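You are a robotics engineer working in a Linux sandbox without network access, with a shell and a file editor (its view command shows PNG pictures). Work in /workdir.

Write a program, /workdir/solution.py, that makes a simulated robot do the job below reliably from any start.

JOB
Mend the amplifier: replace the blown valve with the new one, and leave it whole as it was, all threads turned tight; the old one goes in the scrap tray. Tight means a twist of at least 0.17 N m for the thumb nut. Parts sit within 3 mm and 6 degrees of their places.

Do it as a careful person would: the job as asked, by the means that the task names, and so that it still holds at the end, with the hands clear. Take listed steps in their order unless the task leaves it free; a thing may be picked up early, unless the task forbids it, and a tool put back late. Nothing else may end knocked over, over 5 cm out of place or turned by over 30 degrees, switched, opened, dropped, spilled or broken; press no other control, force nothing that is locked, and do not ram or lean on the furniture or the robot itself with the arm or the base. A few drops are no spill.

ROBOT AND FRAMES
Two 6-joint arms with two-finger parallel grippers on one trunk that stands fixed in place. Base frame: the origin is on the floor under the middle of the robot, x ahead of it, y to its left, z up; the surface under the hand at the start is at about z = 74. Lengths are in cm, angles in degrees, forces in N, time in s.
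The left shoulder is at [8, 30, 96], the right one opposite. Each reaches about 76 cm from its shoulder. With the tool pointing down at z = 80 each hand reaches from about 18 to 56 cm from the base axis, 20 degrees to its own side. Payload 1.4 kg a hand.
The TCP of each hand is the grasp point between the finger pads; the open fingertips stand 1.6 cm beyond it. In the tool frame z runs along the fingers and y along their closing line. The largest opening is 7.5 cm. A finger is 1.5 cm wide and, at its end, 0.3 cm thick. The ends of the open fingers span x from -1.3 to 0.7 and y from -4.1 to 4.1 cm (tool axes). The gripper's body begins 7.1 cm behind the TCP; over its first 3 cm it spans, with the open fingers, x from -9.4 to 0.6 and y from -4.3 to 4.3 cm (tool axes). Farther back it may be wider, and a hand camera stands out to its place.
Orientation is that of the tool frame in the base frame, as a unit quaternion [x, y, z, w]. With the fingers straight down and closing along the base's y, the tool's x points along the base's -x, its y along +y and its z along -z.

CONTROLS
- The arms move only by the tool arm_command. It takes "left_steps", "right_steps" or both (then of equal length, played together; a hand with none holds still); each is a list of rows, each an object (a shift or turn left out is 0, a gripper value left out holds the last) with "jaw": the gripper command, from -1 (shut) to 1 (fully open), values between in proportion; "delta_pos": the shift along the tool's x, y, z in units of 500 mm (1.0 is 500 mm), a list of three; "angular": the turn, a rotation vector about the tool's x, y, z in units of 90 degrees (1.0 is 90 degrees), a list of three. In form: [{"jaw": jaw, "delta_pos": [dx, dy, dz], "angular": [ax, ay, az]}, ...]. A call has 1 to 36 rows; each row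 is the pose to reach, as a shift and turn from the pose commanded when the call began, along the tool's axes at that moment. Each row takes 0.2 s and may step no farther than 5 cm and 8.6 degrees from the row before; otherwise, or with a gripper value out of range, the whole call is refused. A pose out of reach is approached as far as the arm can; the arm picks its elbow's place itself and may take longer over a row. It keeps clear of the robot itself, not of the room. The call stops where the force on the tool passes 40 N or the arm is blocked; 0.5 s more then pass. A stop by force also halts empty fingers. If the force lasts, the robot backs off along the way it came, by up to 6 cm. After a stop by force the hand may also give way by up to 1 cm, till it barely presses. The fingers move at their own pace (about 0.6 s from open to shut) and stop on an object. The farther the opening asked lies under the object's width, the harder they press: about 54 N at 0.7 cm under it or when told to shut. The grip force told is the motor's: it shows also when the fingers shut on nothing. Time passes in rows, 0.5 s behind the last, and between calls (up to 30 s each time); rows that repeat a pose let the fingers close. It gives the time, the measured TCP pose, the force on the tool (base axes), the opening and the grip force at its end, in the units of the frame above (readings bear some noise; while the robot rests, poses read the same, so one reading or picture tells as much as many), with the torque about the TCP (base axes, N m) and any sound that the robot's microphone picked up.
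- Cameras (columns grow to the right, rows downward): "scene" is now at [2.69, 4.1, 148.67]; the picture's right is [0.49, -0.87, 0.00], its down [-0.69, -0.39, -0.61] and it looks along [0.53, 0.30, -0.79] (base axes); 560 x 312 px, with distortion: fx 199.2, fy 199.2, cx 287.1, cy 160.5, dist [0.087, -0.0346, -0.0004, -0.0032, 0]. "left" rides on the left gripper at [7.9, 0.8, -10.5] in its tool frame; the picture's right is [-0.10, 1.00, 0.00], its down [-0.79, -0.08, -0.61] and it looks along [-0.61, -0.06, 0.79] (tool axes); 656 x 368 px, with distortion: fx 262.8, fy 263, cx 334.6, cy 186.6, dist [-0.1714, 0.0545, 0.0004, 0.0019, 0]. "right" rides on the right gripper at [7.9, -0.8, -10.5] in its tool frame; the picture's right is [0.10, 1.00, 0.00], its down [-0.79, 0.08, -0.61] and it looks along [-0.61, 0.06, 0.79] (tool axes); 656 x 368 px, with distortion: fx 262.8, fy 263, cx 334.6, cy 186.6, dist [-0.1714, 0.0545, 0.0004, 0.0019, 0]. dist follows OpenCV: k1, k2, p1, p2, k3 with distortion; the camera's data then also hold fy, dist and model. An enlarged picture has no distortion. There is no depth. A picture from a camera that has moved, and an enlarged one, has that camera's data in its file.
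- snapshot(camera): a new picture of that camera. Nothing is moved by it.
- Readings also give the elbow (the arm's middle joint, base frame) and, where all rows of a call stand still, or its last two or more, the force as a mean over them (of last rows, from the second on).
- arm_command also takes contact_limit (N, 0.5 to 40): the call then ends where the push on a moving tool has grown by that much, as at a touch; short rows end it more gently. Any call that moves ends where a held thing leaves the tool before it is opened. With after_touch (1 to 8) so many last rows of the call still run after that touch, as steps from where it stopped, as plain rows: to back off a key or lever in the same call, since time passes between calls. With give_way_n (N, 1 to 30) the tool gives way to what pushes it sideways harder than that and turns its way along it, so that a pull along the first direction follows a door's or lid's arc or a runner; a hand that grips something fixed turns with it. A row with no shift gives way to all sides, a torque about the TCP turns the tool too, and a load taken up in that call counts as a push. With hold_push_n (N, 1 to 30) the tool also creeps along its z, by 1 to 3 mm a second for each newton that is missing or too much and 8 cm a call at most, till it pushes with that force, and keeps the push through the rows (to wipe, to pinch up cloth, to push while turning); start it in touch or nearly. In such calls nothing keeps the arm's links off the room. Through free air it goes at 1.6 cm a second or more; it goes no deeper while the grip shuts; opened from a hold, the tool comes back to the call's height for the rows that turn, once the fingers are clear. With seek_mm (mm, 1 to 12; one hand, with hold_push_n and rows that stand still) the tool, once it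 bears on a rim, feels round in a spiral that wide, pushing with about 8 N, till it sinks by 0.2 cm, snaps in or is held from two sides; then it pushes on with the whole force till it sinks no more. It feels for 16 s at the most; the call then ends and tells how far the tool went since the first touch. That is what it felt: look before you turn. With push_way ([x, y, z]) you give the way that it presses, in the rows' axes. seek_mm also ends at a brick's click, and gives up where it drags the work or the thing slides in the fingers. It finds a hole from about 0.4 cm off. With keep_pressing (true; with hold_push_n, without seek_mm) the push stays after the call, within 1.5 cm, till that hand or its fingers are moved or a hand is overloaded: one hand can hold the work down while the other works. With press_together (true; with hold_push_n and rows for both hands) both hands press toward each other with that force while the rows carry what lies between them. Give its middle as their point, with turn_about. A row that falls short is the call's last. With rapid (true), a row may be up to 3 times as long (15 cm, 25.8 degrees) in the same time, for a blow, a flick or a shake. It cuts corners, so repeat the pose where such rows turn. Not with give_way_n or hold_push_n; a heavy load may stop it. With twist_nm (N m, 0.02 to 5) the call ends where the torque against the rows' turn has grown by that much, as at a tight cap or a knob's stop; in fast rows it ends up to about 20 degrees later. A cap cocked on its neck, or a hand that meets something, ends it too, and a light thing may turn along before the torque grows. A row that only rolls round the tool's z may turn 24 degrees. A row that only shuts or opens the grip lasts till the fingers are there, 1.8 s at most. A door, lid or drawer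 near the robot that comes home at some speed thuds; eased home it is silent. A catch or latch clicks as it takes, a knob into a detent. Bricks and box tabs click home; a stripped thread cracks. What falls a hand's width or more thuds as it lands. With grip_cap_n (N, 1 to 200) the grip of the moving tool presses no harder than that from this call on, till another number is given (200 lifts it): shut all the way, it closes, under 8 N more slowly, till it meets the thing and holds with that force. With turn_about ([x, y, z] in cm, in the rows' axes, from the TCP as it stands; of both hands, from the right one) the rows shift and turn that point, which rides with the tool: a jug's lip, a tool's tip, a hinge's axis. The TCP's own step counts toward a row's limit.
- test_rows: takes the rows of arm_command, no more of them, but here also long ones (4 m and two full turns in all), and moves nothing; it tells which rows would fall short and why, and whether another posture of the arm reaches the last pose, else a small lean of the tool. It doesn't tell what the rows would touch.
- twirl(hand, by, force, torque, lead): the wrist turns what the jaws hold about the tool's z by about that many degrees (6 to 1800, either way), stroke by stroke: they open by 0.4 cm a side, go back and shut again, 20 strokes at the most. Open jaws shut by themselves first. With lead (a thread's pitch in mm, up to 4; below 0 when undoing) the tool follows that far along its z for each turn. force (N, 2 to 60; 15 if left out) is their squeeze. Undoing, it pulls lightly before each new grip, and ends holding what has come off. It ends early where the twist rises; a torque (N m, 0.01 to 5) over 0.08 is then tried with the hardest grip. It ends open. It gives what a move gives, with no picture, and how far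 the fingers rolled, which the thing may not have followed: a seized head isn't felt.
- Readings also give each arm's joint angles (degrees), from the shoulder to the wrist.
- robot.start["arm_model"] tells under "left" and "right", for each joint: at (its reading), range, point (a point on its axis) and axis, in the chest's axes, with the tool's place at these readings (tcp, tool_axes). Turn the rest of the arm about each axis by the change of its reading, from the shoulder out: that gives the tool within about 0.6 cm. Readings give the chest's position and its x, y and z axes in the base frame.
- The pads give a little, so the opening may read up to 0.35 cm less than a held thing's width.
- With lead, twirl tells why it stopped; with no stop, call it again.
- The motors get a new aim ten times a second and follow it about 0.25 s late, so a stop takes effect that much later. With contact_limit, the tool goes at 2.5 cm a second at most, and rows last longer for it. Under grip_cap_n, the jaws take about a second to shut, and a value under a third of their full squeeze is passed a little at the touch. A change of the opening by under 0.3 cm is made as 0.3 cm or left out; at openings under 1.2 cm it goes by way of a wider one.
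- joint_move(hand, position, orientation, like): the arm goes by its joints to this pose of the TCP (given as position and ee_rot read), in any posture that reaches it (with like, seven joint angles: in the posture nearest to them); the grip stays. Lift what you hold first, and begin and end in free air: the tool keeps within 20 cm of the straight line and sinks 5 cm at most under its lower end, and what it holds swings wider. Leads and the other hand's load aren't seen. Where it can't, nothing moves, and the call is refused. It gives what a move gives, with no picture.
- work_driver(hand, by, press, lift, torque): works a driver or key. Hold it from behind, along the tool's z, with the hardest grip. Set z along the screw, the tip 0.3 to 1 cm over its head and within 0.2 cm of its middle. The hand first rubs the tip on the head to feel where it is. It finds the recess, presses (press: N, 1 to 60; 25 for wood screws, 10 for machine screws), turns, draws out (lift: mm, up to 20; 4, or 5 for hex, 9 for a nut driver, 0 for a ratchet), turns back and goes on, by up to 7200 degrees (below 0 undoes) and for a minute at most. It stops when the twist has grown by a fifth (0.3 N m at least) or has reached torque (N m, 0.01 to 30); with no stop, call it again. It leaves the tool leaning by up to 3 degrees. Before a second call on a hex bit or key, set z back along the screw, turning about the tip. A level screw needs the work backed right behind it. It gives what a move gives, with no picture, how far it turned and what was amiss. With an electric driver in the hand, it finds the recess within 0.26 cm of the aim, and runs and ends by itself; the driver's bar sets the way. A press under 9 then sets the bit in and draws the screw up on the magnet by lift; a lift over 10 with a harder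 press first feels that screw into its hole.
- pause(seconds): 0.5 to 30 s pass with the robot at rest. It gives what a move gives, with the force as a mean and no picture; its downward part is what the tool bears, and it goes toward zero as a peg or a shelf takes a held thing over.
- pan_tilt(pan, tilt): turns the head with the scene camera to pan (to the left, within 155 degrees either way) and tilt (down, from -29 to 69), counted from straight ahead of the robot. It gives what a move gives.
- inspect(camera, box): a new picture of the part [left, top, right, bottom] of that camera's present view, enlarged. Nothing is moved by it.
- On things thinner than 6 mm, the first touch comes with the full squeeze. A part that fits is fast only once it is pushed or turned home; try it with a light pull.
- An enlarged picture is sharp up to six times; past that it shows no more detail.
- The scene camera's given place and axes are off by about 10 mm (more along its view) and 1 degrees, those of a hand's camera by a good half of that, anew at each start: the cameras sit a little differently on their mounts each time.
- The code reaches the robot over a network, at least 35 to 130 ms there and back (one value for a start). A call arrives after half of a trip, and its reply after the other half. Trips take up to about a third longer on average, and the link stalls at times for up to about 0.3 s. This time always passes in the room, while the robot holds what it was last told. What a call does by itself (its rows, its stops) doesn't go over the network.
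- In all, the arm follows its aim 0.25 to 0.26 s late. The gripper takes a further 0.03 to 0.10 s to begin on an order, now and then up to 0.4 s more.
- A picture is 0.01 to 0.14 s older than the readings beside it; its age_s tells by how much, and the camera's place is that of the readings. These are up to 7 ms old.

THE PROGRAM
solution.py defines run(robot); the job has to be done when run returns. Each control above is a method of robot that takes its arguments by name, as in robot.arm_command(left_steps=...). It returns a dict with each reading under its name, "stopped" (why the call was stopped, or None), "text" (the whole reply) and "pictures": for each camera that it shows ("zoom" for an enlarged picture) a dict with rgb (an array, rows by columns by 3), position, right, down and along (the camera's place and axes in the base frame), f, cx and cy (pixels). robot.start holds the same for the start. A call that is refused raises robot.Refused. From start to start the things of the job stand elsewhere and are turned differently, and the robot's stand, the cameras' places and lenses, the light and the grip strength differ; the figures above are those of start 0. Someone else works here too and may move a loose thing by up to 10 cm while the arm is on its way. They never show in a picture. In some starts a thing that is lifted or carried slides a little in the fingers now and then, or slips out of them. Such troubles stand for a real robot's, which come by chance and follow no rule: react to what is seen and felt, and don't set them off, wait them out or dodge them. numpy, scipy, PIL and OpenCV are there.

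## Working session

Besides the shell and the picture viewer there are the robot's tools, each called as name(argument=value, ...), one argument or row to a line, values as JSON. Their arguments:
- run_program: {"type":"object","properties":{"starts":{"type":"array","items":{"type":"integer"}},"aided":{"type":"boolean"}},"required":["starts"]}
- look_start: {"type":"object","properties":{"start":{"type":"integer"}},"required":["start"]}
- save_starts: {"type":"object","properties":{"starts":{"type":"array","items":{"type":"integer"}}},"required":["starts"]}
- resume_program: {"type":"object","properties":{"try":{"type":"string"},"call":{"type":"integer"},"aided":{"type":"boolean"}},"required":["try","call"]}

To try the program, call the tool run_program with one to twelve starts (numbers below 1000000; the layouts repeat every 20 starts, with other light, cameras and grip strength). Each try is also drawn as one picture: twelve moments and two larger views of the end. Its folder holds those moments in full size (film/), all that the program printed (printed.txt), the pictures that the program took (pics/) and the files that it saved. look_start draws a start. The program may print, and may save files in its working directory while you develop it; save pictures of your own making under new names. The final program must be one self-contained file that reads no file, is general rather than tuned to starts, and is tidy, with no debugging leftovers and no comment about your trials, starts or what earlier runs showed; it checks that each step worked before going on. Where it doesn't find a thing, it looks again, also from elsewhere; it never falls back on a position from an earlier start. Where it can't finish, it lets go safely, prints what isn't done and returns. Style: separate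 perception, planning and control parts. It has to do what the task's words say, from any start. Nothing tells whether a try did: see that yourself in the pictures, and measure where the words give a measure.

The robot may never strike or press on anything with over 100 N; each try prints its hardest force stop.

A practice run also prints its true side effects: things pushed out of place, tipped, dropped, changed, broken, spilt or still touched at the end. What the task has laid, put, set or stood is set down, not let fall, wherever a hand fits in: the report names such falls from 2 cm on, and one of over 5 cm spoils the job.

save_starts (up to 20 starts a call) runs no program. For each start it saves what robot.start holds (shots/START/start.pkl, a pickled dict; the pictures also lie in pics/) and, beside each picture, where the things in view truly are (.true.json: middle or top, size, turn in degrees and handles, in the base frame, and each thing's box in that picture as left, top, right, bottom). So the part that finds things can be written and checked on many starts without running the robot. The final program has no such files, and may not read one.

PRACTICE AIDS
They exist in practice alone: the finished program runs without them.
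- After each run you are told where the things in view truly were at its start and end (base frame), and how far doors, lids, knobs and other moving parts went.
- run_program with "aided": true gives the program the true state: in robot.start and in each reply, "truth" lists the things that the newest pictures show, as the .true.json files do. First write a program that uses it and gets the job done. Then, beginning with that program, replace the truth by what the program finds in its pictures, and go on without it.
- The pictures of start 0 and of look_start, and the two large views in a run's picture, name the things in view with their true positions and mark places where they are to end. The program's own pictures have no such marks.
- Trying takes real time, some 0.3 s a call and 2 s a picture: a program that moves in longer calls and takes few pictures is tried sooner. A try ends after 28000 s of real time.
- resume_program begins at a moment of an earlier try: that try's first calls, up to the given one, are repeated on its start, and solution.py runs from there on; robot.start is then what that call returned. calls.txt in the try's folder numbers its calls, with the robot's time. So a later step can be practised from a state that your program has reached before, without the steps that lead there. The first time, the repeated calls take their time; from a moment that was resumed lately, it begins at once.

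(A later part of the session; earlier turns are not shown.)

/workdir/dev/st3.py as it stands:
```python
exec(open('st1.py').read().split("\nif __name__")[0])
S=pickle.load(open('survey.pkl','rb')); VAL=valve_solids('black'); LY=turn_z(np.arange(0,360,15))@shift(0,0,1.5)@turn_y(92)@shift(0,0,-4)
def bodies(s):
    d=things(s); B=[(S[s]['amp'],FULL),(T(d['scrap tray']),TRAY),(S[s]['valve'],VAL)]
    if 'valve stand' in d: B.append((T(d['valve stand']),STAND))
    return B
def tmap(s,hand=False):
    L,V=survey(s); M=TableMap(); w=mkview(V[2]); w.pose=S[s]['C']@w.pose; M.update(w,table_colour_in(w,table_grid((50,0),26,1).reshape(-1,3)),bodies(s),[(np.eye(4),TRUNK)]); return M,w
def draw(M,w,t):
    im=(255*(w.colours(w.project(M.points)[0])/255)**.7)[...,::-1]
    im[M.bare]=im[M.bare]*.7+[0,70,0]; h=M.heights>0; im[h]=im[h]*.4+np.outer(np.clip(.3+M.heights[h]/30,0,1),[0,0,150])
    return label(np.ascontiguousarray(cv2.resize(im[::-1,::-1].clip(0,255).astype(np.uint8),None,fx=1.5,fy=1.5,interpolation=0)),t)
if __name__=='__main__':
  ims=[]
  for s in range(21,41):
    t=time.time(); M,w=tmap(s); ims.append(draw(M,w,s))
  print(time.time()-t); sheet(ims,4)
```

```bash
cd /workdir/dev && cat p7_plan.py pl1.py
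```

```text
# =============================================================================
# Planning: grasps
# =============================================================================

def pinch_at(height, heading, tilt):
    """Tool poses that pinch a thing's z axis at a height."""
    return tool_pose(np.multiply.outer(height, UP), heading, tilt) @ shift(-PINCH)


def fingertips_at(height, heading, tilt):
    """Tool poses that pinch a thing's z axis with the fingertips reaching down to a height."""
    tools = pinch_at(0.0, heading, tilt)
    tips = apply(tools, [(0.72, 0, 1.37), (-0.48, 0, 1.55)])
    return raised(tools, height - tips[..., 2].min(-1))


def valve_grasps():
    rings = ((5.5, np.arange(15, 106, 15)), (4.1, np.arange(45, 106, 15)), (2.1, np.arange(30, 166, 15)))
    return np.concatenate([pinch_at(height, 0, np.r_[tilts, -tilts]) for height, tilts in rings])


@dataclass
class Handling:
    """How a part is gripped and put on the amplifier."""

    grasps: np.ndarray  # tool poses in the part's frame
    width: float        # between the fingers
    force: float        # of the grip
    lift: float         # rise that frees it from the amplifier
    catches: tuple      # heights over its seat at which it may catch on the way down
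    capture: float      # how far off it may be and still go on
    spins: bool = False  # its turn about its own axis does not matter
    snaps: bool = False  # it needs a firm push

    @property
    def opening(self):
        return self.width + 1.35


VALVE_HANDLING = Handling(valve_grasps(), 3.0, 25, 7.5, (1.35,), 0.25, spins=True, snaps=True)
HANDLING = {
    "thumb nut": Handling(fingertips_at(0.25, 0, np.arange(10, 36, 5)), 2.4, 30, 4.0, (1.3,), 0.12, spins=True),
    "guard cage": Handling(pinch_at(11.9, *combinations((-90, 90), np.arange(-30, 41, 10))),
                           4.8, 200, 13.5, (9.6, 1.6), 0.2),
    "keeper bar": Handling(fingertips_at(0.18, *combinations((0, 180), np.arange(-20, 36, 5))),
                           1.75, 35, 5.0, (3.1, 1.8), 0.13),
    "valve shield": Handling(pinch_at(7.3, *combinations(np.arange(0, 360, 15), (10, 20, 30))),
                             4.05, 30, 13.0, (2.9, 1.45), 0.25, snaps=True),
    "blown valve": VALVE_HANDLING,
    "new valve": VALVE_HANDLING,
}
HOVER = 4.5


@dataclass
class Place:
    """The poses that a thing may have somewhere, and the rise that takes it clear of there."""

    poses: np.ndarray
    lift: float = HOVER
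    costs: np.ndarray = 0.0
    steepest: float = 180.0


@dataclass
class Hold:
    """A hand with one of a thing's grasps."""

    hand: str
    grasp: int


@dataclass
class Transfer:
    """The holds that take a thing from one pose to another, and what that costs."""

    holds: list
    start: np.ndarray
    end: np.ndarray
    cost: float


def other_hand(hand):
    return HANDS[1 - HANDS.index(hand)]


def strain(margin):
    """The cost of working near the joints' limits."""
    return np.where(margin > 3, 0.012 * np.maximum(25 - margin, 0) ** 2, np.inf)


def crowding(room):
    """The cost of working near other things."""
    return np.where(room > 0.2, 8 * np.maximum(1.2 - room, 0) ** 2, np.inf)


def hand_balls(opening):
    return np.vstack([finger_balls(opening), LINK_BALLS[6]])


# =============================================================================
# Planning: room and routes
# =============================================================================

class Space:
    """What one arm has to keep clear of."""

    def __init__(self, world, hand, without=(), extra=()):
        self.hand, self.table, self.calibration = hand, world.table, world.calibration
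        self.bodies = [(np.eye(4), TRUNK), *extra] + [
            (thing.pose, thing.bulk) for thing in world.present()
            if thing not in without and thing.carrier is not world.arms[hand]]

    def distance(self, points):
        """How far points are from things other than the table."""
        flat = points.reshape(-1, 3)
        distance = self.table.distance(flat) + 0.3
        for pose, solids in self.bodies:
            local, corners = apply(inverse(pose), flat), corners_of(solids)
            near = np.flatnonzero(((local > corners.min(0) - 11) & (local < corners.max(0) + 11)).all(1))
            for solid in solids if len(near) else ():
                distance[near] = np.minimum(distance[near], solid.distance(local[near]))
        return distance.reshape(points.shape[:-1])

    def room_at(self, joints, opening, load=np.zeros((0, 4))):
        """The arm's least clearance in each posture. Fingertips may come nearer than the rest."""
        centres, radii = arm_balls(self.hand, joints, opening, load)
        distance = np.minimum(self.distance(centres), centres[..., 2] - TABLE)
        return (distance - radii + 0.35 * (radii < 0.45)).min(-1)

    def room(self, tools, opening, load=np.zeros((0, 4))):
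        return self.room_at(solve_arm(self.hand, tools)[0], opening, load)

    def margin(self, tools, lift):
        return np.min([self.calibration.margin(self.hand, raised(tools, rise)) for rise in (0, lift)], axis=0)

    def vias(self, ends):
        """Poses to go by: above and behind both ends, and high in front of the shoulder."""
        base = arm_base(self.hand)
        outward = (ends[:, :3, 3] - base) * [1, 1, 0]
        near = [shift(rise * UP - pull * unit(outward)) @ ends
                for pull, rise in zip(*combinations((0, 7, 15), (0, 5, 11, 19))) if pull or rise]
        bearings, reach, rise, tilt = combinations(np.linspace(*bearing(outward), 3), (30, 42), (8, 18), (25, 60))
        high = shift(base) @ turn_z(bearings) @ tool_pose(np.column_stack([reach, 0 * reach, rise]), 0, tilt)
        vias = np.concatenate([*near, ends @ shift(0, 0, -7), high])
        return vias[self.calibration.margin(self.hand, vias) > 2]

    def route(self, start, goal, opening, load, wanted):
        """Tool poses from start to goal, closer together where there is less room, or None."""
        ends = np.array([start, goal])
        joints = solve_arm(self.hand, np.concatenate([ends, self.vias(ends)]))[0]
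        weighted = joints * (0.7, 0.7, 0.6, 0.4, 0.3, 0.2)
        end_room, legs = self.room_at(joints[:2], opening, load), {}

        def leg(a, b):
            count = int(np.linalg.norm(weighted[a] - weighted[b])) + 2
            postures = np.linspace(joints[a], joints[b], count)
            tools, room = arm_frames(self.hand, postures)[-1], self.room_at(postures, opening, load)
            needed = (end_room - 0.25 + 0.12 * cdist(tools[:, :3, 3], ends[:, :3, 3])).min(1)
            return (tools, room) if (room >= np.minimum(wanted, needed)).all() else None

        lengths = cdist(weighted, weighted) + 4
        for _ in range(400):
            previous = dijkstra(lengths, indices=0, return_predecessors=True)[1]
            if previous[1] < 0:
                break
            nodes = [1]
            while nodes[0]:
                nodes.insert(0, previous[nodes[0]])
            for pair in zip(nodes, nodes[1:]):
                legs[pair] = legs.get(pair) or leg(*pair)
                if legs[pair] is None:
                    lengths[pair] = lengths[pair[::-1]] = np.inf
                    break
            else:
                return [tool for pair in zip(nodes, nodes[1:]) for tool in paced(*legs[pair])]
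        return None


def paced(tools, room):
    """Every so many of a path's poses, so that each makes one row."""
    chosen, last = [], tools[0]
    for tool, following, space in zip(tools[1:], tools[2:], room[1:]):
        distance, angle = gap(last, following)
        if distance > np.clip(space, 1.5, 4.6) or angle > 7.8:
            chosen.append(tool)
            last = tool
    return chosen + [tools[-1]]


# =============================================================================
# Planning: passing a valve from hand to hand
# =============================================================================

class HandOvers:
    """Which grasps of a valve can follow each other, and where."""

    SPINS, BACK, COST = np.arange(0, 360, 30), 6.0, 14.0

    def __init__(self, calibration, handling):
        self.calibration, self.handling = calibration, handling
        x, y, z, heading, slope = combinations((33, 41), (-12, 0, 12), (100, 109), self.SPINS, np.arange(15, 180, 30))
        middles = shift(x, y, z) @ turn_z(heading) @ turn_y(slope) @ shift(0, 0, -4)
        self.poses = middles[:, None] @ turn_z(self.SPINS)
        grasps = handling.grasps
        self.strain = {hand: np.array([self.strain_of(hand, self.poses @ grasp) for grasp in grasps]) for hand in HANDS}
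        self.crowding = np.full((len(grasps), len(grasps), len(self.SPINS)), np.inf)
        heights = apply(grasps, PINCH)[:, 2]
        for a, b in np.argwhere(heights[:, None] > heights + 1.9):
            self.crowding[a, b] = crowding(self.room_between(grasps[a], turn_z(self.SPINS) @ grasps[b]) - 0.25)
            self.crowding[b, a] = np.roll(self.crowding[a, b, ::-1], 1)

    def strain_of(self, hand, tools):
        margins = [self.calibration.margin(hand, tools @ shift(0, 0, -back)) for back in (0, self.BACK)]
        return strain(np.minimum(*margins) - 3)

    def room_between(self, first, seconds):
        """The least gap between two hands at the valve, also while either backs away."""
        rows = hand_balls(self.handling.opening - 0.5)
        rooms = []
        for back_a, back_b in ((0, 0), (2.5, 0), (0, 2.5)):
            a = apply(first @ shift(0, 0, -back_a), rows[:, :3])
            b = apply(seconds @ shift(0, 0, -back_b), rows[:, :3])
            gaps = cdist(b.reshape(-1, 3), a).reshape(len(b), len(a), len(a)) - rows[:, 3] - rows[:, 3:]
            rooms.append(gaps.min((1, 2)))
        return np.min(rooms, axis=0)

    def table(self):
        """The cost of passing between each grasp of the left hand and each of the right."""
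        costs = np.full(self.crowding.shape, np.inf)
        for a, b, k in np.argwhere(np.isfinite(self.crowding)):
            both = self.strain["left"][a] + np.roll(self.strain["right"][b], -k, axis=1)
            costs[a, b, k] = np.partition(both.ravel(), 8)[8] + self.crowding[a, b, k] + self.COST
        return costs.min(2)

    def choices(self, giver, taker, in_hand):
        """The giver's poses and the taker's turns about the valve, the best first."""
        costs = self.strain_of(giver.hand, self.poses @ inverse(in_hand))[..., None] + np.stack(
            [np.roll(self.strain[taker.hand][taker.grasp], -k, axis=1) + self.crowding[giver.grasp, taker.grasp, k]
             for k in range(len(self.SPINS))], -1)
        costs += 0.1 * (self.poses[..., 2, 3, None] - 100)
        for index in np.argsort(costs, axis=None)[:min(300, np.isfinite(costs).sum())]:
            middle, spin, k = np.unravel_index(index, costs.shape)
            yield self.poses[middle, spin], turn_z(self.SPINS[k])


# =============================================================================
# Planning: the moves of the job
# =============================================================================

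class Planner:
    def __init__(self, world):
        self.world, self.calibration = world, world.calibration
        self.spots = {}

    @cached_property
    def hand_overs(self):
        return HandOvers(self.calibration, VALVE_HANDLING)

    @cached_property
    def passing(self):
        """Cheapest costs and predecessors between all holds of a valve, the left hand's first."""
        table = self.hand_overs.table()
        none = np.full(table.shape, np.inf)
        return dijkstra(np.block([[none, table], [table.T, none]]), return_predecessors=True)

    @staticmethod
    def rest_pose(hand):
        return shift(arm_base(hand)) @ turn_z(55 * SIDE[hand]) @ tool_pose((30, 0, 6), 0, 20)

    def space_and_load(self, arm):
        """What an arm has to keep clear of right now, and balls for what it carries."""
        space = Space(self.world, arm.hand, extra=[self.world.arm_body(self.world.arms[other_hand(arm.hand)])])
        thing = self.world.load(arm)
        if thing is None:
            return space, np.zeros((0, 4))
        return space, np.column_stack([apply(thing.offset, thing.balls[:, :3]), thing.balls[:, 3]])

    def route(self, arm, goal, opening, wanted):
        if self.calibration.margin(arm.hand, goal) < 0.5:
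            return None
        space, load = self.space_and_load(arm)
        return space.route(arm.pose, goal, opening, load, wanted) or space.route(arm.pose, goal, opening, load, wanted / 2)

    def way_out(self, arm):
        """The nearest pose with some room, straight above or behind the hand."""
        space, load = self.space_and_load(arm)
        rises = np.arange(0, 15.0, 2)
        tools = np.concatenate([raised(arm.pose, rises), arm.pose @ shift(0, 0, -rises[:5])])
        room = space.room(tools, arm.opening, load)
        worth = np.minimum(room, 2.5) - 0.04 * np.r_[rises, 2 * rises[:5]]
        return tools[np.argmax(np.where(self.calibration.margin(arm.hand, tools) > 0.5, worth, -np.inf))]

    def pressing(self, part):
        """The hold, and the part's pose for it, that suit a firm push best."""
        place, grasps = self.whereabouts(part), HANDLING[part.name].grasps
        place.lift = HOVER + 1
        costs, poses = np.hstack([self.options(Space(self.world, hand, [part]), part, grasps, place) for hand in HANDS])
        best = costs.argmin()
        if not np.isfinite(costs[best]):
            return None
        return Hold(HANDS[best // len(grasps)], best % len(grasps)), place.poses[int(poses[best])]

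    def viewpoints(self, hand, target, distances, room, count):
        """Tool poses, as unlike each other as may be, whose camera looks down at a point."""
        heading, tilt, distance = combinations(np.arange(0, 360, 15), np.arange(-10, 46, 7), distances)
        attitudes = tool_pose((0, 0, 0), heading, tilt)
        cameras = attitudes @ CAMERA_MOUNT[hand]
        tools = shift(target - cameras[:, :3, 3] - distance[:, None] * cameras[:, :3, 2]) @ attitudes
        costs = strain(self.calibration.margin(hand, tools) - 4) + 0.25 * distance + 6 * cameras[:, 2, 2]
        usable = np.isfinite(costs)
        usable[usable] = Space(self.world, hand).room(tools[usable], 7.5) > room
        tools, costs, chosen = tools[usable], costs[usable], []
        joints, novelty = solve_arm(hand, tools)[0], np.full(len(tools), 90.0)
        for _ in range(min(count, len(tools))):
            chosen.append(np.argmin(costs - 0.08 * novelty))
            novelty = np.minimum(novelty, np.linalg.norm(joints - joints[chosen[-1]], axis=1))
        return tools[chosen]

    def seat(self, part, steepest=41.0):
        handling = HANDLING[part.name]
        spins = turn_z(np.arange(0, 360, 10) if handling.spins else np.zeros(1))
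        return Place(self.world.chassis.pose @ part.seat @ spins, handling.lift, steepest=steepest)

    def socket(self):
        """The new valve's seat, for any hand that can put it in."""
        return self.seat(self.world.new_valve, 76.0)

    def whereabouts(self, thing):
        """The `Hold` that a thing is in, or the place from which it can be taken."""
        if thing.carrier in self.world.arms.values():
            return Hold(thing.carrier.hand, thing.grasp)
        handling = HANDLING[thing.name]
        poses = thing.pose @ turn_z(np.arange(0, 360, 5) if handling.spins else np.zeros(1))
        return Place(poses, handling.lift, steepest=41.0) if self.world.fitted(thing) else Place(poses)

    def in_tray(self):
        """A valve on the tray's floor, lying or with one end raised a little."""
        x, heading, slope, spin = combinations((-1.5, 0, 1.5), np.arange(0, 360, 20), (62, 76, 90, 104),
                                               np.arange(0, 360, 20))
        poses = shift(x, 0, 0) @ turn_z(heading) @ turn_y(slope) @ shift(0, 0, -4) @ turn_z(spin)
        corners = apply(poses, corners_of(self.world.old_valve.solids))
        room = ((6.1, 4.6) - np.abs(corners[..., :2])).min((1, 2))
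        poses = self.world.tray.pose @ raised(poses, TRAY_FLOOR - corners[..., 2].min(1))
        costs = crowding(room - 0.5) + np.abs(slope - 90) / 6
        return Place(poses[np.isfinite(costs)], costs=costs[np.isfinite(costs)])

    def options(self, space, thing, grasps, place):
        """For each grasp, the cost and the index of the pose that suits it best at a place."""
        tools, opening = place.poses @ grasps[:, None], HANDLING[thing.name].opening
        tilt, slant = angle_between(tools[..., :3, 2], -UP), np.abs(tools[..., 2, 1])
        costs = place.costs + 12 * slant ** 2 + np.abs(tilt - 12) / (8 if place.steepest < 180 else 30)
        bulky = LINK_BALLS[6][:, :3]
        possible = (tilt < place.steepest) & (
            (tools[..., 2, :3] @ bulky.T + tools[..., 2, 3:] - LINK_BALLS[6][:, 3]).min(-1) > TABLE + 0.2)
        costs[possible] += strain(space.margin(tools[possible], place.lift))
        costs[~possible] = np.inf
        order = np.argsort(costs + np.random.default_rng(0).exponential(1.0, costs.shape), axis=1)
        checked = np.zeros(costs.shape, bool)
        np.put_along_axis(checked, order[:, :max(40, 400 // len(grasps))], True, axis=1)
        checked &= np.isfinite(costs)
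        if checked.any():
            rooms = [space.room(raised(tools[checked], rise), opening) for rise in (0, 1.5, place.lift)]
            costs[checked] += crowding(np.min(rooms, axis=0))
        costs[~checked] = np.inf
        return costs.min(1), costs.argmin(1)

    def transfer(self, thing, goal, without=(), liked=None):
        """The best way to take a thing from where it is to a place, or None."""
        source = self.whereabouts(thing)
        grasps, held = HANDLING[thing.name].grasps.copy(), isinstance(source, Hold)
        holds = [Hold(hand, grasp) for hand in HANDS for grasp in range(len(grasps))]
        spaces = [Space(self.world, hand, (thing, *without)) for hand in HANDS]
        if held:
            grasps[source.grasp] = inverse(thing.offset)
            first = np.where([hold == source for hold in holds], 0, np.inf)
        else:
            first, starts = np.hstack([self.options(space, thing, grasps, source) for space in spaces])
            first -= [6 * (hold == liked) for hold in holds]
        last, ends = np.hstack([self.options(space, thing, grasps, goal) for space in spaces])
        between, previous = np.where(np.eye(len(holds)), 0, np.inf), None
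        if HANDLING[thing.name] is VALVE_HANDLING and (first + last).min() > first.min() + last.min() + HandOvers.COST:
            between, previous = self.passing
        totals = first[:, None] + between + last
        a, b = np.unravel_index(totals.argmin(), totals.shape)
        if not np.isfinite(totals[a, b]):
            return None
        chain = [b]
        while chain[0] != a:
            chain.insert(0, previous[a, chain[0]])
        start = thing.pose if held else source.poses[int(starts[a])]
        return Transfer([holds[i] for i in chain], start, goal.poses[int(ends[b])], totals[a, b])

    def hand_over(self, thing, giver, taker):
        """The valve's pose for the giver, and the same turned for the taker's grasp."""
        grasp, opening = VALVE_HANDLING.grasps[taker.grasp], VALVE_HANDLING.opening
        giver_space, taker_space = (Space(self.world, hold.hand, [thing]) for hold in (giver, taker))
        for pose, spin in self.hand_overs.choices(giver, taker, thing.offset):
            giving, taking = (tool @ shift(0, 0, np.array([0, -HandOvers.BACK]))
                              for tool in (pose @ inverse(thing.offset), pose @ spin @ grasp))
            if min(giver_space.room(giving, opening).min(), taker_space.room(taking, opening).min()) < 3:
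                continue
            (a, radii), (b, _) = (arm_balls(hold.hand, solve_arm(hold.hand, tools[0])[0], opening - 0.5)
                                  for hold, tools in ((giver, giving), (taker, taking)))
            if (cdist(a, b) - radii - radii[:, None] - 1.5 * (np.maximum(radii, radii[:, None]) > 3.5)).min() > 0.2:
                return pose, spin
        return None

    def strokes(self, nut, hold=None):
        """The hold and the widest sweep of turns (low, high) in which a nut can be worked."""
        handling, spins, best = HANDLING[nut.name], np.arange(0, 720, 5), None
        poses = self.world.chassis.pose @ nut.seat @ turn_z(spins[:72])
        for option in [hold] if hold else [Hold(hand, i) for hand in HANDS for i in range(len(handling.grasps))]:
            space, tools = Space(self.world, option.hand, [nut]), poses @ handling.grasps[option.grasp]
            usable = space.margin(tools, 1.0) > 4
            usable[usable] = space.room(tools[usable], handling.opening) > 0.2
            runs, count = ndimage.label(np.tile(usable, 2))
            for sweep in (spins[runs == label] for label in range(1, count + 1)):
                tools = self.world.chassis.pose @ nut.seat @ turn_z(sweep.mean()) @ handling.grasps[option.grasp]
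                worth = min(np.ptp(sweep), 220) - 2 * angle_between(tools[:3, 2], -UP)
                if np.ptp(sweep) >= 50 and space.margin(tools, HOVER) > 3 and (best is None or worth > best[0]):
                    best = worth, option, sweep[0], sweep[-1]
        return best and best[1:]

    def fetching_arm(self):
        """Balls where an arm will be when it picks up the new valve."""
        world, valve = self.world, self.world.new_valve
        plan = valve.known and valve.carrier is None and self.transfer(valve, self.socket(), [*world.covers, world.old_valve])
        if not plan:
            return None
        hand, tool = plan.holds[0].hand, plan.start @ VALVE_HANDLING.grasps[plan.holds[0].grasp]
        return Balls(*arm_balls(hand, solve_arm(hand, tool)[0], 7.5))

    def hold_for(self, part):
        """The hold in which a cover comes off the amplifier."""
        world = self.world
        if not world.fitted(part):
            return Hold(part.carrier.hand, part.grasp)
        if part in world.nuts:
            return (self.strokes(part) or [None])[0]
        outer, grasps = world.covers[:world.covers.index(part) + 1], HANDLING[part.name].grasps
        costs = np.array([self.options(Space(world, hand, outer), part, grasps, self.seat(part))[0] for hand in HANDS])
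        side, grasp = np.unravel_index(costs.argmin(), costs.shape)
        return Hold(HANDS[side], grasp)

    def allot_spots(self):
        """Choose a spot on the bare table for each cover that is not lying there yet."""
        world, table, centre = self.world, self.world.table, self.world.chassis.pose[:3, 3]
        free = ndimage.distance_transform_edt(table.bare, table.CELL)
        points = table.points[::2, ::2][(free > 2)[::2, ::2]]
        points = points[np.linalg.norm(points - centre, axis=1) < 42]
        lattice = (shift(points)[:, None] @ turn_z(np.arange(0, 360, 15))).reshape(-1, 4, 4)
        fetching_arm, taken, self.spots = self.fetching_arm(), [], {}
        for part in (world.cage, world.shield, world.bar, *world.nuts):
            hold = None if part.carrier is None else self.hold_for(part)
            if hold is None:
                continue
            space, grasp = Space(world, hold.hand, [part], taken), HANDLING[part.name].grasps[hold.grasp]
            footprint = part.balls[part.balls[:, 2] == part.balls[0, 2]]
            room = table.lookup(free, apply(lattice, footprint[:, :3]), 0).min(1) - footprint[0, 3]
            poses, room = lattice[room > 0.6], room[room > 0.6]
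            costs = strain(space.margin(poses @ grasp, HOVER) - 3)
            poses, room, costs = (values[np.isfinite(costs)] for values in (poses, room, costs))
            centres = apply(poses, footprint[:, :3])
            room = np.minimum(room, space.distance(centres).min(1) - footprint[0, 3])
            costs += 0.6 * np.maximum(4.5 - room, 0) ** 2 + 0.12 * np.linalg.norm(poses[:, :3, 3] - centre, axis=1)
            costs += np.abs(solve_arm(hold.hand, poses @ grasp)[0][:, 5]) / 90
            if fetching_arm:
                tops = (centres + UP * np.ptp(part.balls[:, 2])).reshape(-1, 3)
                costs += 5 * np.clip(7 - fetching_arm.distance(tops).reshape(centres.shape[:2]).min(1), 0, 5)
            place = Place(poses[room > 0.6], costs=costs[room > 0.6])
            if len(place.poses):
                cost, index = self.options(space, part, grasp[None], place)
                if np.isfinite(cost[0]):
                    self.spots[part] = place.poses[index[0]]
                    taken.append((self.spots[part], part.bulk))

    def spot(self, part):
        spins = turn_z(np.arange(0, 360, 15) if HANDLING[part.name].spins else np.zeros(1))
        return Place(self.spots[part] @ spins) if part in self.spots else None


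class HoleSearch:
    """Where a hole may be, given the tries that have missed it."""

    def __init__(self, centre, capture):
        offsets = np.column_stack(combinations(*[np.linspace(-4, 4, 25) * capture] * 2))
        square = (offsets ** 2).sum(1) / capture ** 2
        self.points, self.capture = centre + offsets, capture
        self.belief = np.exp(-square / 1.5) + 0.05 * np.exp(-square / 10)

    def reached_from(self, points):
        return np.exp(-(cdist(points, self.points) / self.capture) ** 4)

    def best(self):
        return self.points[np.argmax(self.reached_from(self.points) @ self.belief)]

    def missed(self, point):
        self.belief *= 1 - 0.85 * self.reached_from([point])[0]
exec(open('st3.py').read().split("\nif __name__")[0])
for f in ('p4_calib','p6_world','p7_plan'): exec(open(f+'.py').read())
class FakeArm:
    def __init__(s,h): s.hand=h; s.pose=Planner.rest_pose(h); s.opening=7.5
    true_joints=property(lambda s: solve_arm(s.hand,s.pose)[0])
def make(s):
    c=Calibration(); W=World(c,{h:FakeArm(h) for h in HANDS}); B=bodies(s); W.table,w=tmap(s)
    c.place_amplifier(B[0][0]); W.chassis.known=True; W.tray.put(B[1][0]); P=B[2][0]
    W.new_valve.put(shift(*apply(P,(0,0,4))[:2],75.5)@turn_z(bearing(P[:3,2]))@turn_y(92)@shift(0,0,-4))
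    if len(B)>3: W.stand.put(B[3][0])
    return W,Planner(W),w
def vg(h):
    G=VALVE_HANDLING.grasps[h.grasp]; return '%s(%.1f,%d)'%(h.hand[0],apply(G,PINCH)[2],round(np.degrees(np.arctan2(G[0,2],-G[2,2]))))
def show(p): return 'NONE' if p is None else '>'.join(map(vg,p.holds))+' %.1f'%p.cost
if __name__=='__main__':
  keep=None; ims=[]
  for s in range(21,41):
    W,P,w=make(s); t=time.time()
    if keep: P.__dict__.update(keep)
    else: P.passing; keep=dict(hand_overs=P.hand_overs,passing=P.passing); print('tables %.1f'%(time.time()-t))
    t=time.time(); o=P.transfer(W.old_valve,P.in_tray(),W.covers); n=P.transfer(W.new_valve,P.socket(),W.covers+[W.old_valve]); t1=time.time()
    st=[P.strokes(x) for x in W.nuts]; t2=time.time(); P.allot_spots()
    print(s,'old',show(o),'| new',show(n),'|',[x and (x[0].hand[0],10+5*x[0].grasp,int(x[2]-x[1])) for x in st],len(P.spots),'%.1f %.1f %.1f'%(t1-t,t2-t1,time.time()-t2))
    im=draw(W.table,w,s)
    for part,pose in P.spots.items():
        q=apply(pose,corners_of(part.bulk)); q=np.c_[(80-q[:,1])*3,(105-q[:,0])*3].astype(np.int32); cv2.fillConvexPoly(im,cv2.convexHull(q),{'guard cage':(0,0,0),'valve shield':(255,0,255),'keeper bar':(255,255,255),'thumb nut':(0,255,255)}[part.name])
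    ims.append(im[60:290,60:420].copy()); label(ims[-1],s)
  sheet(ims,4)
```

```bash
cd /workdir/dev && cat p8_skills.py
```

```text
# =============================================================================
# Control: moving about and looking
# =============================================================================

def required(plan, purpose):
    if plan is None:
        raise Trouble(f"found no way to {purpose}")
    return plan


class Lookout:
    """Moves the arms through free air and keeps the world up to date from pictures."""

    def __init__(self, rig):
        self.rig, self.arms, self.calibration = rig, rig.arms, rig.calibration
        self.world = World(rig.calibration, rig.arms)
        self.planner = Planner(self.world)

    def travel(self, arm, goal, opening=None, room=2.4):
        path = self.planner.route(arm, goal, max(arm.opening, opening or 0), room)
        arm.droop = np.zeros(6)
        arm.follow(required(path, f"move the {arm.hand} hand there"), step=4.8, opening=opening)

    def rest(self, arm, room=3.5):
        if gap(arm.pose, self.planner.rest_pose(arm.hand))[0] > 4:
            self.travel(arm, self.planner.rest_pose(arm.hand), room=room)

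    def engage(self, hand):
        """A hand's arm, with the other arm out of its way."""
        self.rest(self.arms[other_hand(hand)])
        return self.arms[hand]

    def picture_of(self, camera, thing, pose=None, margin=8):
        corners = corners_of(self.world.shape(thing))
        return self.rig.picture(camera, apply(thing.pose if pose is None else pose, corners), margin)

    def measure_mount(self, arm):
        """Find where a hand's camera sits from how it sees the fingers at different openings."""
        fit, good = None, 0
        for opening in (7.5, 3.0, 5.0, 4.0):
            if abs(arm.opening - opening) > 0.3:
                arm.play([arm.aim] * 2, opening)
            view = self.rig.picture(arm.hand, apply(arm.pose, [(1, -6, -4), (1, 6, -4), (0, 0, 3)]))
            latest = self.world.fit_fingers(view, fit)
            if latest.support > 0.6:
                fit, good = latest, good + 1
            if good == 2:
                break
        if fit:
            self.calibration.mount[arm.hand] = inverse(fit.pose) @ CAMERA_MOUNT[arm.hand]

    def calibrate(self, arm):
        """Learn an arm's errors by looking at the amplifier from several sides."""
        target, good = apply(self.world.chassis.pose, (0, 2, 11)), 0
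        for tool in self.planner.viewpoints(arm.hand, target, (24, 30, 37, 45), 6, 6):
            self.travel(arm, tool, Arm.OPEN, room=5.5)
            good += self.sight_amplifier(arm.hand)
            if good == 3:
                return
        if not good:
            raise Trouble(f"the {arm.hand} hand's camera does not find the amplifier")

    def sight_amplifier(self, camera):
        return self.world.observe_amplifier(self.picture_of(camera, self.world.chassis)) is not None

    def need_amplifier(self, arm):
        if not self.sight_amplifier(arm.hand):
            raise Trouble("the amplifier is not where it was")

    def sight(self, camera, thing):
        """Correct the place of a thing on the table."""
        view = self.picture_of(camera, thing, margin=25)
        fit = self.world.fit_resting(view, thing, thing.pose, 0.6, 4)
        if fit.support < 0.8:
            near = self.world.recognise(view, thing, thing.middle(), 4)
            fit = max(fit, near or fit, key=lambda one: one.support)
        if fit.support < 0.55:
            thing.lose()
            raise Trouble(f"the {thing.name} is not where it was")
        thing.put(fit.pose)

    def sight_load(self, arm, thing):
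        """Correct where a thing sits in the hand."""
        view = self.picture_of(arm.hand, thing, margin=25)
        fit = self.world.fit_gripped(view, thing, 0.25, 2.5)
        if fit.support < 0.75:
            wide = self.world.fit_gripped(view, thing, 0.8, 12)
            fit = wide if wide.support > fit.support + 0.1 else fit
        if fit.support > 0.5:
            thing.put(fit.pose, arm)

    def outlooks(self, thorough):
        """Views of the table: from the head, then from the hands."""
        for pan in (0.0, 30.0, -30.0) if thorough else (0.0,):
            yield self.rig.overview(pan)
        for y, x in zip(*combinations((0, 25, -25), (40, 65))) if thorough and self.world.chassis.known else ():
            arm = self.arms["left" if y > 0 else "right"]
            if self.world.load(arm) is None:
                for tool in self.planner.viewpoints(arm.hand, np.array([x, y, TABLE]), (38, 45), 5, 1):
                    self.travel(self.engage(arm.hand), tool, Arm.OPEN, room=4)
                    yield self.rig.picture(arm.hand)

    def find_in(self, view, thing):
        """Look closely at the likeliest places in a view for a lost thing."""
        for guess in self.world.guesses(view, thing):
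            close = self.picture_of(view.camera, thing, guess, margin=14)
            fit = self.world.recognise(close, thing, thing.middle(guess) if thing is not self.world.chassis
                                       else guess[:3, 3], 2.5)
            if fit and thing is self.world.chassis:
                self.calibration.place_amplifier(fit.pose)
                thing.known = self.world.observe_amplifier(close) is not None
            elif fit:
                thing.put(fit.pose)
            if thing.known:
                return

    def survey(self, needed, optional=()):
        """Find the things that are lost, and map the table."""
        for number, view in enumerate(self.outlooks(thorough=bool(needed))):
            if number == 0 and self.world.chassis.known:
                self.world.chassis.known = self.sight_amplifier("scene")
            for thing in [*needed, *optional] if number == 0 else needed:
                if not thing.known:
                    self.find_in(self.rig.place_view(view), thing)
            if number == 0:
                self.world.map_table(self.rig.place_view(view))
            if all(thing.known for thing in needed):
                return
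        raise Trouble("cannot find the " + " and the ".join(thing.name for thing in needed if not thing.known))


# =============================================================================
# Control: handling the parts
# =============================================================================

class Hands(Lookout):
    """Grasps, carries, sets down and mates parts."""

    def grasp(self, thing, hold, pose):
        """Close a hand on a thing. Returns False if it has to be planned anew."""
        handling, arm, fitted = HANDLING[thing.name], self.engage(hold.hand), self.world.fitted(thing)
        grasp = handling.grasps[hold.grasp]
        thing.put(pose, thing.carrier)
        self.travel(arm, raised(pose @ grasp, HOVER), handling.opening)
        for _ in range(2):
            before = thing.pose
            if fitted:
                self.need_amplifier(arm)
            else:
                self.sight(arm.hand, thing)
            if (np.array(gap(pose @ grasp, thing.pose @ grasp)) > (1.6, 7)).any():
                return False
            if gap(before @ grasp, thing.pose @ grasp)[0] < 0.5:
                break
            arm.move(raised(thing.pose @ grasp, HOVER - 1), step=1)
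        tool = thing.pose @ grasp
        arm.move(raised(tool, 2.2), step=1.2)
        arm.settle(raised(tool, 2.2), PINCH, 0.2, 1.5, tries=2)
        arm.move(tool, step=0.8)
        if gap(arm.pose, tool)[0] > 0.9:
            raise Trouble(f"something keeps the fingers from the {thing.name}")
        arm.settle(tool, PINCH, 0.1, 1.0, tries=3)
        arm.close(handling.force)
        if not arm.grips(handling.width):
            raise Trouble(f"the fingers missed the {thing.name}")
        thing.grasp = hold.grasp
        return True

    def learn_bias(self, arm, part):
        """A gripped part on its seat is at a known place, which shows how its fit errs."""
        part.bias = np.eye(4)
        if self.sight_amplifier(arm.hand):
            fit = self.world.fit_gripped(self.picture_of(arm.hand, part, margin=25), part, 0.25, 2.5)
            if fit.support > 0.6 and np.linalg.norm(part.middle(fit.pose) - part.middle()) < 0.6:
                part.bias = inverse(arm.pose) @ fit.pose @ inverse(part.pose) @ arm.pose

    def take_over(self, arm, thing, pose=None):
        """Note that a thing now rides with a hand, whose pads have centred and squared it."""
        grasp = shift(-PINCH) @ inverse(HANDLING[thing.name].grasps[thing.grasp])
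        slip = shift(-PINCH) @ inverse(arm.pose) @ (thing.pose if pose is None else pose) @ inverse(grasp)
        x, _, z, _, swing, _ = to_twist(slip)
        thing.put(arm.pose @ shift(PINCH) @ from_twist([x, 0, z, 0, swing, 0]) @ grasp, arm)

    def lift(self, arm, thing):
        """Take a gripped thing straight up off the table or the amplifier."""
        handling, tool = HANDLING[thing.name], arm.pose
        height = handling.lift if self.world.fitted(thing) else HOVER
        if self.world.fitted(thing) and handling.snaps:
            for force in (8, 13, 18, 24, 30):
                arm.push(tool, thing.pose[:3, 3], -force)
                if arm.pose[2, 3] > tool[2, 3] + 0.9:
                    break
            else:
                arm.relax()
                raise Trouble(f"the {thing.name} does not come out")
        self.take_over(arm, thing, arm.pose @ inverse(tool) @ thing.pose)
        arm.move(raised(tool, max(2.0, arm.pose[2, 3] - tool[2, 3])), step=0.6)
        arm.move(raised(tool, height), step=1.2)
        if not arm.grips(handling.width) or arm.pose[2, 3] < tool[2, 3] + height - 1.2:
            raise Trouble(f"the {thing.name} did not come along")

    def hand_over(self, valve, giving, taking):
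        giver, taker = self.arms[giving.hand], self.arms[taking.hand]
        grasp, back = VALVE_HANDLING.grasps[taking.grasp], shift(0, 0, -HandOvers.BACK)
        self.sight_load(giver, valve)
        pose, spin = required(self.planner.hand_over(valve, giving, taking), f"pass the {valve.name} across")
        self.travel(giver, pose @ inverse(valve.offset))
        self.travel(taker, valve.pose @ spin @ grasp @ back, VALVE_HANDLING.opening + 0.4)
        view = self.picture_of(taker.hand, valve, margin=30)
        doubt = self.calibration.camera_doubt(view) + spread(shift(valve.middle()), 0.35, 2)
        fit = fit_body([view], valve.pose, valve.solids, doubt, self.world.surroundings(view, valve), spacing=5)
        pose = (fit.pose if fit.support > 0.6 else valve.pose) @ spin
        taker.move(pose @ grasp @ shift(0, 0, -3), step=1.2)
        taker.settle(pose @ grasp @ shift(0, 0, -3), PINCH, 0.15, 1.5, tries=2)
        taker.move(pose @ grasp, step=0.8)
        taker.settle(pose @ grasp, PINCH, 0.12, 1.5, tries=2)
        taker.close(VALVE_HANDLING.force)
        if not taker.grips(VALVE_HANDLING.width):
            raise Trouble(f"the {taker.hand} hand missed the {valve.name}")
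        valve.grasp, valve.bias = taking.grasp, np.eye(4)
        self.take_over(taker, valve, pose)
        giver.open(VALVE_HANDLING.opening)
        giver.move(giver.pose @ back, step=1.2)
        if not taker.grips(VALVE_HANDLING.width):
            raise Trouble(f"the {valve.name} slipped")

    def bring(self, thing, place, liked=None):
        """Get a thing into a hand that can put it at a place. Returns that arm and the pose."""
        for _ in range(8):
            plan = required(self.planner.transfer(thing, place(), liked=liked), f"move the {thing.name}")
            arm = self.arms[plan.holds[0].hand]
            if thing.carrier is arm and len(plan.holds) == 1:
                return self.engage(arm.hand), plan.end
            if thing.carrier is arm:
                self.hand_over(thing, *plan.holds[:2])
            elif self.grasp(thing, plan.holds[0], plan.start):
                if self.world.fitted(thing):
                    self.learn_bias(arm, thing)
                self.lift(arm, thing)
        raise Trouble(f"cannot get the {thing.name} in hand")

    def release(self, arm, thing, carrier=None):
        """Let go of a thing where it stands and raise the hand clear of it."""
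        arm.relax()
        thing.put(thing.pose, carrier)
        arm.open(HANDLING[thing.name].opening)
        arm.move(raised(arm.pose, HOVER), step=1.2)

    def set_down(self, arm, thing, pose):
        """Lower a thing from just above its place till it is borne, and let go."""
        tool = pose @ inverse(thing.offset)
        arm.move(raised(tool, 1.2), step=1.2)
        lag = arm.pose[2, 3] - tool[2, 3] - 1.2
        if lag > 0.9:
            raise Trouble(f"something lies where the {thing.name} was to go")
        for depth in (0.55, 1.1, 1.7, 2.3):
            arm.move(raised(tool, -depth - lag), step=0.4, rest=1)
            if arm.pose[2, 3] - tool[2, 3] + depth > 0.35:
                self.release(arm, thing)
                return
        raise Trouble(f"nothing bears the {thing.name}")

    def mate(self, arm, part, pose, bottom=0.0):
        """Feel a part down onto its seat, or to `bottom` above it. The hand keeps its grip."""
        handling, chassis = HANDLING[part.name], self.world.chassis
        seat = inverse(chassis.pose) @ pose

        def tool(aside, height):
            return chassis.pose @ shift(*aside, height) @ seat @ inverse(part.offset)

        def place():
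            x, y, z = (inverse(chassis.pose) @ part.pose)[:3, 3] - seat[:3, 3]
            return np.array([x, y]), z

        def line_up(aside, height):
            arm.move(tool(aside, height), step=0.6)
            arm.settle(tool(aside, height), part.offset[:3, 3], 0.4 * handling.capture, 0.6, tries=4)

        self.travel(arm, tool((0, 0), handling.lift))
        self.need_amplifier(arm)
        self.sight_load(arm, part)
        aside, height, misses = np.zeros(2), handling.lift, 0
        stops, search = [catch + 0.4 for catch in handling.catches], HoleSearch(aside, handling.capture)
        arm.move(tool(aside, height), step=1)
        while True:
            aim = max(height - 1.4, stops[0] if stops else bottom - 0.6)
            arm.move(tool(aside, aim), step=0.7 if stops and not misses else 0.35, rest=1)
            at, reached = place()
            if not stops and reached < (bottom + handling.catches[-1]) / 2 and aim < bottom:
                break
            if reached > aim + 0.6:
                misses += 1
                if misses > 14:
                    raise Trouble(f"the {part.name} does not go on")
                search.missed(at)
                aside, height = search.best(), reached + 0.4
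                line_up(aside, height)
                continue
            height = aim
            if stops and aim == stops[0]:
                stops.pop(0)
                if misses:
                    aside, misses = at, 0
                elif len(stops) == len(handling.catches) - 1 or handling.lift - aim > 8:
                    self.sight_amplifier(arm.hand)
                search = HoleSearch(aside, handling.capture)
                line_up(aside, height)
        arm.relax()
        part.put(chassis.pose @ shift(0, 0, bottom) @ seat, chassis)

    def press_home(self, arm, part):
        """Push a gripped part down till it snaps in, or at least withstands a light pull."""
        tool, foot, self.rig.sounds = arm.pose, part.pose[:3, 3], ""
        arm.close(40)
        for force in (12, 21, 27, 32, 36):
            arm.push(tool, foot, force)
            if "snap" in self.rig.sounds:
                break
        arm.push(tool, foot, 0)
        if "snap" not in self.rig.sounds:
            tool = arm.pose
            arm.push(tool, foot, -5)
            risen = arm.pose[2, 3] - tool[2, 3]
            arm.push(tool, foot, 3)
            if risen > 0.3:
                raise Trouble(f"the {part.name} did not snap in")

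    def check_seated(self, arm, part):
        """See that a part sits on its seat."""
        self.need_amplifier(arm)
        fit = self.world.fit_seated(self.picture_of(arm.hand, part, margin=20), part)
        off = np.linalg.norm(part.middle(fit.pose) - part.middle(self.world.chassis.pose @ part.seat))
        if fit.support < 0.5 or off > 0.6:
            part.lose()
            raise Trouble(f"the {part.name} does not sit right")


# =============================================================================
# Control: turning a thumb nut
# =============================================================================

class Wrench:
    """A hand at a thumb nut. Spins count counter-clockwise, in the nut's seat frame."""

    PITCH, FREE = 0.1, 0.6
    GENTLE, FIRM, TIGHT = 15, 200, 0.28

    def __init__(self, arm, chassis, nut, grasp, low, high):
        self.arm, self.chassis, self.nut = arm, chassis, nut
        self.handling = HANDLING[nut.name]
        self.grasp, self.low, self.high = self.handling.grasps[grasp], low, high
        self.middle = self.spin = (low + high) / 2
        self.height = 0.0

    def nut_pose(self, spin=None):
        return self.chassis.pose @ self.nut.seat @ shift(0, 0, self.height) @ turn_z(self.spin if spin is None else spin)

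    def sweep(self, end, threaded):
        """Motor poses for a turn to a spin, following the thread or not."""
        aims, count = [], int(np.ceil(abs(end - self.spin) / 24))
        for spin in np.linspace(self.spin, end, count + 1)[1:]:
            self.height = np.clip(self.height + threaded * self.PITCH * (spin - self.spin) / 360, 0, self.FREE)
            self.spin = spin
            aims.append(self.arm.aim_for(self.nut_pose() @ self.grasp))
        return aims

    def stroke(self, start, end, force):
        """Go to `start` with open fingers, unless already there, and turn the nut to `end`."""
        back = [self.arm.aim] * 2 + self.sweep(start, False) if start != self.spin else []
        here = [self.arm.aim_for(self.nut_pose() @ self.grasp)]
        back, forth = back + here * bool(back), here * 3 + self.sweep(end, True)
        self.arm.play(back + forth, [self.handling.opening - 0.2] * len(back) + [0] * len(forth),
                      rapid=True, grip_cap_n=force)
        self.nut.put(self.nut_pose(), self.chassis)
        if not self.arm.grips(self.handling.width):
            raise Trouble("the fingers lost the thumb nut")
        return abs(end - start) / 360

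    def comes_off(self):
        """Pull lightly."""
        tool = self.arm.pose
        self.arm.move(raised(tool, 1.2), step=0.4, rest=1)
        if self.arm.pose[2, 3] > tool[2, 3] + 0.6:
            return True
        self.arm.move(tool, step=0.4)
        return False

    def twist(self, force):
        """The torque that a short clockwise turn from a fresh grip meets, beyond the joints' friction."""
        self.arm.open(self.handling.opening - 0.2)
        self.arm.play(self.sweep(self.middle + 22, False) + self.sweep(self.middle + 12, False), rapid=True)
        friction = self.arm.reading("torque")[2]
        self.arm.close(force)
        self.arm.follow([self.nut_pose(self.middle - 12) @ self.grasp], rest=1)
        self.spin = self.middle - 12
        return self.arm.reading("torque")[2] - friction


# =============================================================================
# The job
# =============================================================================

class Repair(Hands):
    """The steps of the job. Each goes on from whatever state its thing is in."""

    ATTEMPTS = 5

    def __init__(self, rig):
        super().__init__(rig)
        self.holds = {}

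    def steps(self):
        world = self.world
        steps = [("finding the parts", self.prepare, None)]
        steps += [(f"taking off the {part.name}", self.take_off, part) for part in world.covers]
        steps += [("scrapping the blown valve", self.scrap, world.old_valve)]
        steps += [(f"fitting the {part.name}", self.fit_part, part) for part in (world.new_valve, *world.covers[:1:-1])]
        steps += [("tightening a thumb nut", self.fit_nut, nut) for nut in world.nuts[::-1]]
        return steps + [("checking the amplifier", self.finish, None)]

    def wake(self):
        """Raise the hands from wherever they start, and move them out of the head's view."""
        for arm in self.arms.values():
            rises = np.arange(0, 12.1, 2)
            arm.move(raised(arm.pose, rises[self.calibration.margin(arm.hand, raised(arm.pose, rises)) > 0].max(initial=0)))
            self.measure_mount(arm)
            self.rest(arm)

    def prepare(self, _):
        world = self.world
        self.survey([world.chassis])
        for arm in self.arms.values():
            self.calibrate(self.engage(arm.hand))
        for arm in self.arms.values():
            self.rest(arm)
        self.survey([world.chassis, world.tray, world.new_valve], [world.stand])
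        self.planner.allot_spots()

    def wrench_for(self, nut, hold=None):
        hold, low, high = required(self.planner.strokes(nut, hold), "turn the thumb nut")
        wrench = Wrench(self.arms[hold.hand], self.world.chassis, nut, hold.grasp, low, high)
        if self.world.fitted(nut):
            wrench.height = nut.offset[2, 3] - nut.seat[2, 3]
            if not any(self.grasp(nut, hold, wrench.nut_pose()) for _ in range(2)):
                raise Trouble("the amplifier has moved")
        return wrench

    def unscrew(self, nut):
        wrench = self.wrench_for(nut)
        arm, turns = wrench.arm, wrench.height / wrench.PITCH
        if turns == 0:
            self.learn_bias(arm, nut)
        turns += wrench.stroke(wrench.middle, wrench.high, wrench.FIRM)
        for count in itertools.count():
            if count % 5 == 0:
                self.sight_amplifier(arm.hand)
            turns += wrench.stroke(wrench.low, wrench.high, wrench.FIRM if count < 2 else 30)
            if turns > 6.2:
                turns += wrench.stroke(wrench.low, wrench.middle, 30)
                pose = inverse(arm.pose) @ nut.pose
                if wrench.comes_off():
                    self.take_over(arm, nut, arm.pose @ pose)
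                    arm.move(raised(arm.pose, HOVER - 1), step=1)
                    return
            if turns > 14:
                raise Trouble("the thumb nut does not come off")

    def take_off(self, part):
        if part.carrier is None:
            return
        if part in self.world.nuts and self.world.fitted(part):
            self.unscrew(part)
        if part not in self.planner.spots or self.planner.transfer(part, self.planner.spot(part)) is None:
            self.planner.allot_spots()
        arm, pose = self.bring(part, lambda: required(self.planner.spot(part), f"put the {part.name} aside"))
        self.holds[part] = Hold(arm.hand, part.grasp)
        self.travel(arm, raised(pose @ inverse(part.offset), HOVER))
        self.sight_load(arm, part)
        self.set_down(arm, part, pose)
        part.put(level(part.pose))
        self.sight(arm.hand, part)

    def scrap(self, valve):
        tray = self.world.tray
        for _ in range(3):
            arm, pose = self.bring(valve, self.planner.in_tray)
            in_tray, before = inverse(tray.pose) @ pose, tray.pose
            self.travel(arm, raised(pose @ inverse(valve.offset), HOVER))
            self.sight("scene", tray)
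            if gap(before, tray.pose)[0] < 1.2:
                break
        self.sight_load(arm, valve)
        self.set_down(arm, valve, tray.pose @ in_tray)
        self.rest(arm)
        if not self.world.tray_is_filled(self.picture_of("scene", tray)):
            valve.lose()
            raise Trouble("the blown valve is not in the tray")
        self.world.things.remove(valve)

    def fit_part(self, part):
        handling, arm = HANDLING[part.name], None
        if not self.world.fitted(part):
            place = self.planner.socket if part is self.world.new_valve else lambda: self.planner.seat(part)
            arm, pose = self.bring(part, place, self.holds.get(part))
            self.mate(arm, part, pose)
            if handling.snaps and angle_between(arm.pose[:3, 2], -UP) > 33:
                self.release(arm, part, self.world.chassis)
                arm = None
        if handling.snaps:
            while arm is None:
                hold, pose = required(self.planner.pressing(part), f"press the {part.name} home")
                arm = self.arms[hold.hand] if self.grasp(part, hold, pose) else None
            self.press_home(arm, part)
        if arm:
            self.release(arm, part, self.world.chassis)
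            self.check_seated(arm, part)

    def fit_nut(self, nut):
        if self.world.fitted(nut):
            wrench = self.wrench_for(nut)
        else:
            arm, _ = self.bring(nut, lambda: self.planner.seat(nut), self.holds.get(nut))
            wrench = self.wrench_for(nut, Hold(arm.hand, nut.grasp))
            self.mate(arm, nut, wrench.nut_pose(), wrench.FREE)
            wrench.height = wrench.FREE
        arm, needed = wrench.arm, wrench.height / wrench.PITCH + 0.3
        turns = wrench.stroke(wrench.middle, wrench.low, wrench.GENTLE)
        for count in itertools.count():
            if count % 5 == 0:
                self.sight_amplifier(arm.hand)
            if turns > needed and all(wrench.twist(force) > least for force, least in ((35, 0.13), (54, 0.2), (54, 0.2))):
                break
            if turns > 13:
                raise Trouble("the thumb nut does not get tight")
            turns += wrench.stroke(wrench.high, wrench.low, wrench.GENTLE)
        self.release(arm, nut, self.world.chassis)
        nut.offset = nut.seat

    def finish(self, _):
        for arm in self.arms.values():
            self.rest(arm)
        self.rig.overview(0.0)
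        if not self.sight_amplifier("scene"):
            raise Trouble("the amplifier does not look as it did")

    def back_off(self):
        """Note what has slipped, open the hands that carry nothing, and get them into free air."""
        for arm in self.arms.values():
            thing = self.world.load(arm)
            if thing and not arm.grips(HANDLING[thing.name].width):
                thing.lose()
            if self.world.load(arm) is None and arm.reading("gripper_force") > 4:
                arm.relax()
                arm.open(min(Arm.OPEN, max(arm.opening + 1.3, 3.5)))
        for arm in sorted(self.arms.values(), key=lambda one: self.world.load(one) is not None):
            arm.move(self.planner.way_out(arm), step=1.0)
            if self.world.load(arm) is None:
                self.rest(arm)

    def recover(self, thing):
        """After a trouble, look at everything afresh."""
        self.back_off()
        world = self.world
        if thing and not thing.known and thing.seat is not None and world.chassis.known:
            self.rig.overview(0.0)
            seat = world.chassis.pose @ thing.seat
            if np.linalg.norm((thing.pose - seat)[:2, 3]) < 2:
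                if world.fit_seated(self.picture_of("scene", thing, seat), thing).support > 0.7:
                    thing.put(seat, world.chassis)
        lost = [one for one in world.things if not one.known and one.carrier is None and one is not world.stand]
        self.survey([world.chassis, *lost])

    def give_up(self):
        """Put down what is in the hands, if there is a way, and move them clear."""
        for action in (self.back_off, self.put_down, self.back_off):
            try:
                action()
            except Trouble as trouble:
                print(f"While letting go: {trouble}.")

    def put_down(self):
        for arm in self.arms.values():
            thing = self.world.load(arm)
            if thing in self.world.covers:
                self.take_off(thing)
            elif thing:
                self.scrap(thing)

    def run(self):
        """Returns the steps that are not done."""
        steps = self.steps()
        self.wake()
        for number, (label, step, thing) in enumerate(steps):
            for attempt in range(self.ATTEMPTS):
                try:
                    if attempt:
                        self.recover(thing)
                    step(thing)
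                    break
                except Trouble as trouble:
                    print(f"While {label}: {trouble}.")
            else:
                self.give_up()
                return [label for label, _, _ in steps[number:]]
        return []


def run(robot):
    undone = Repair(Rig(robot)).run()
    print("Not done: " + "; ".join(undone) + "." if undone else "The amplifier is mended.")
```

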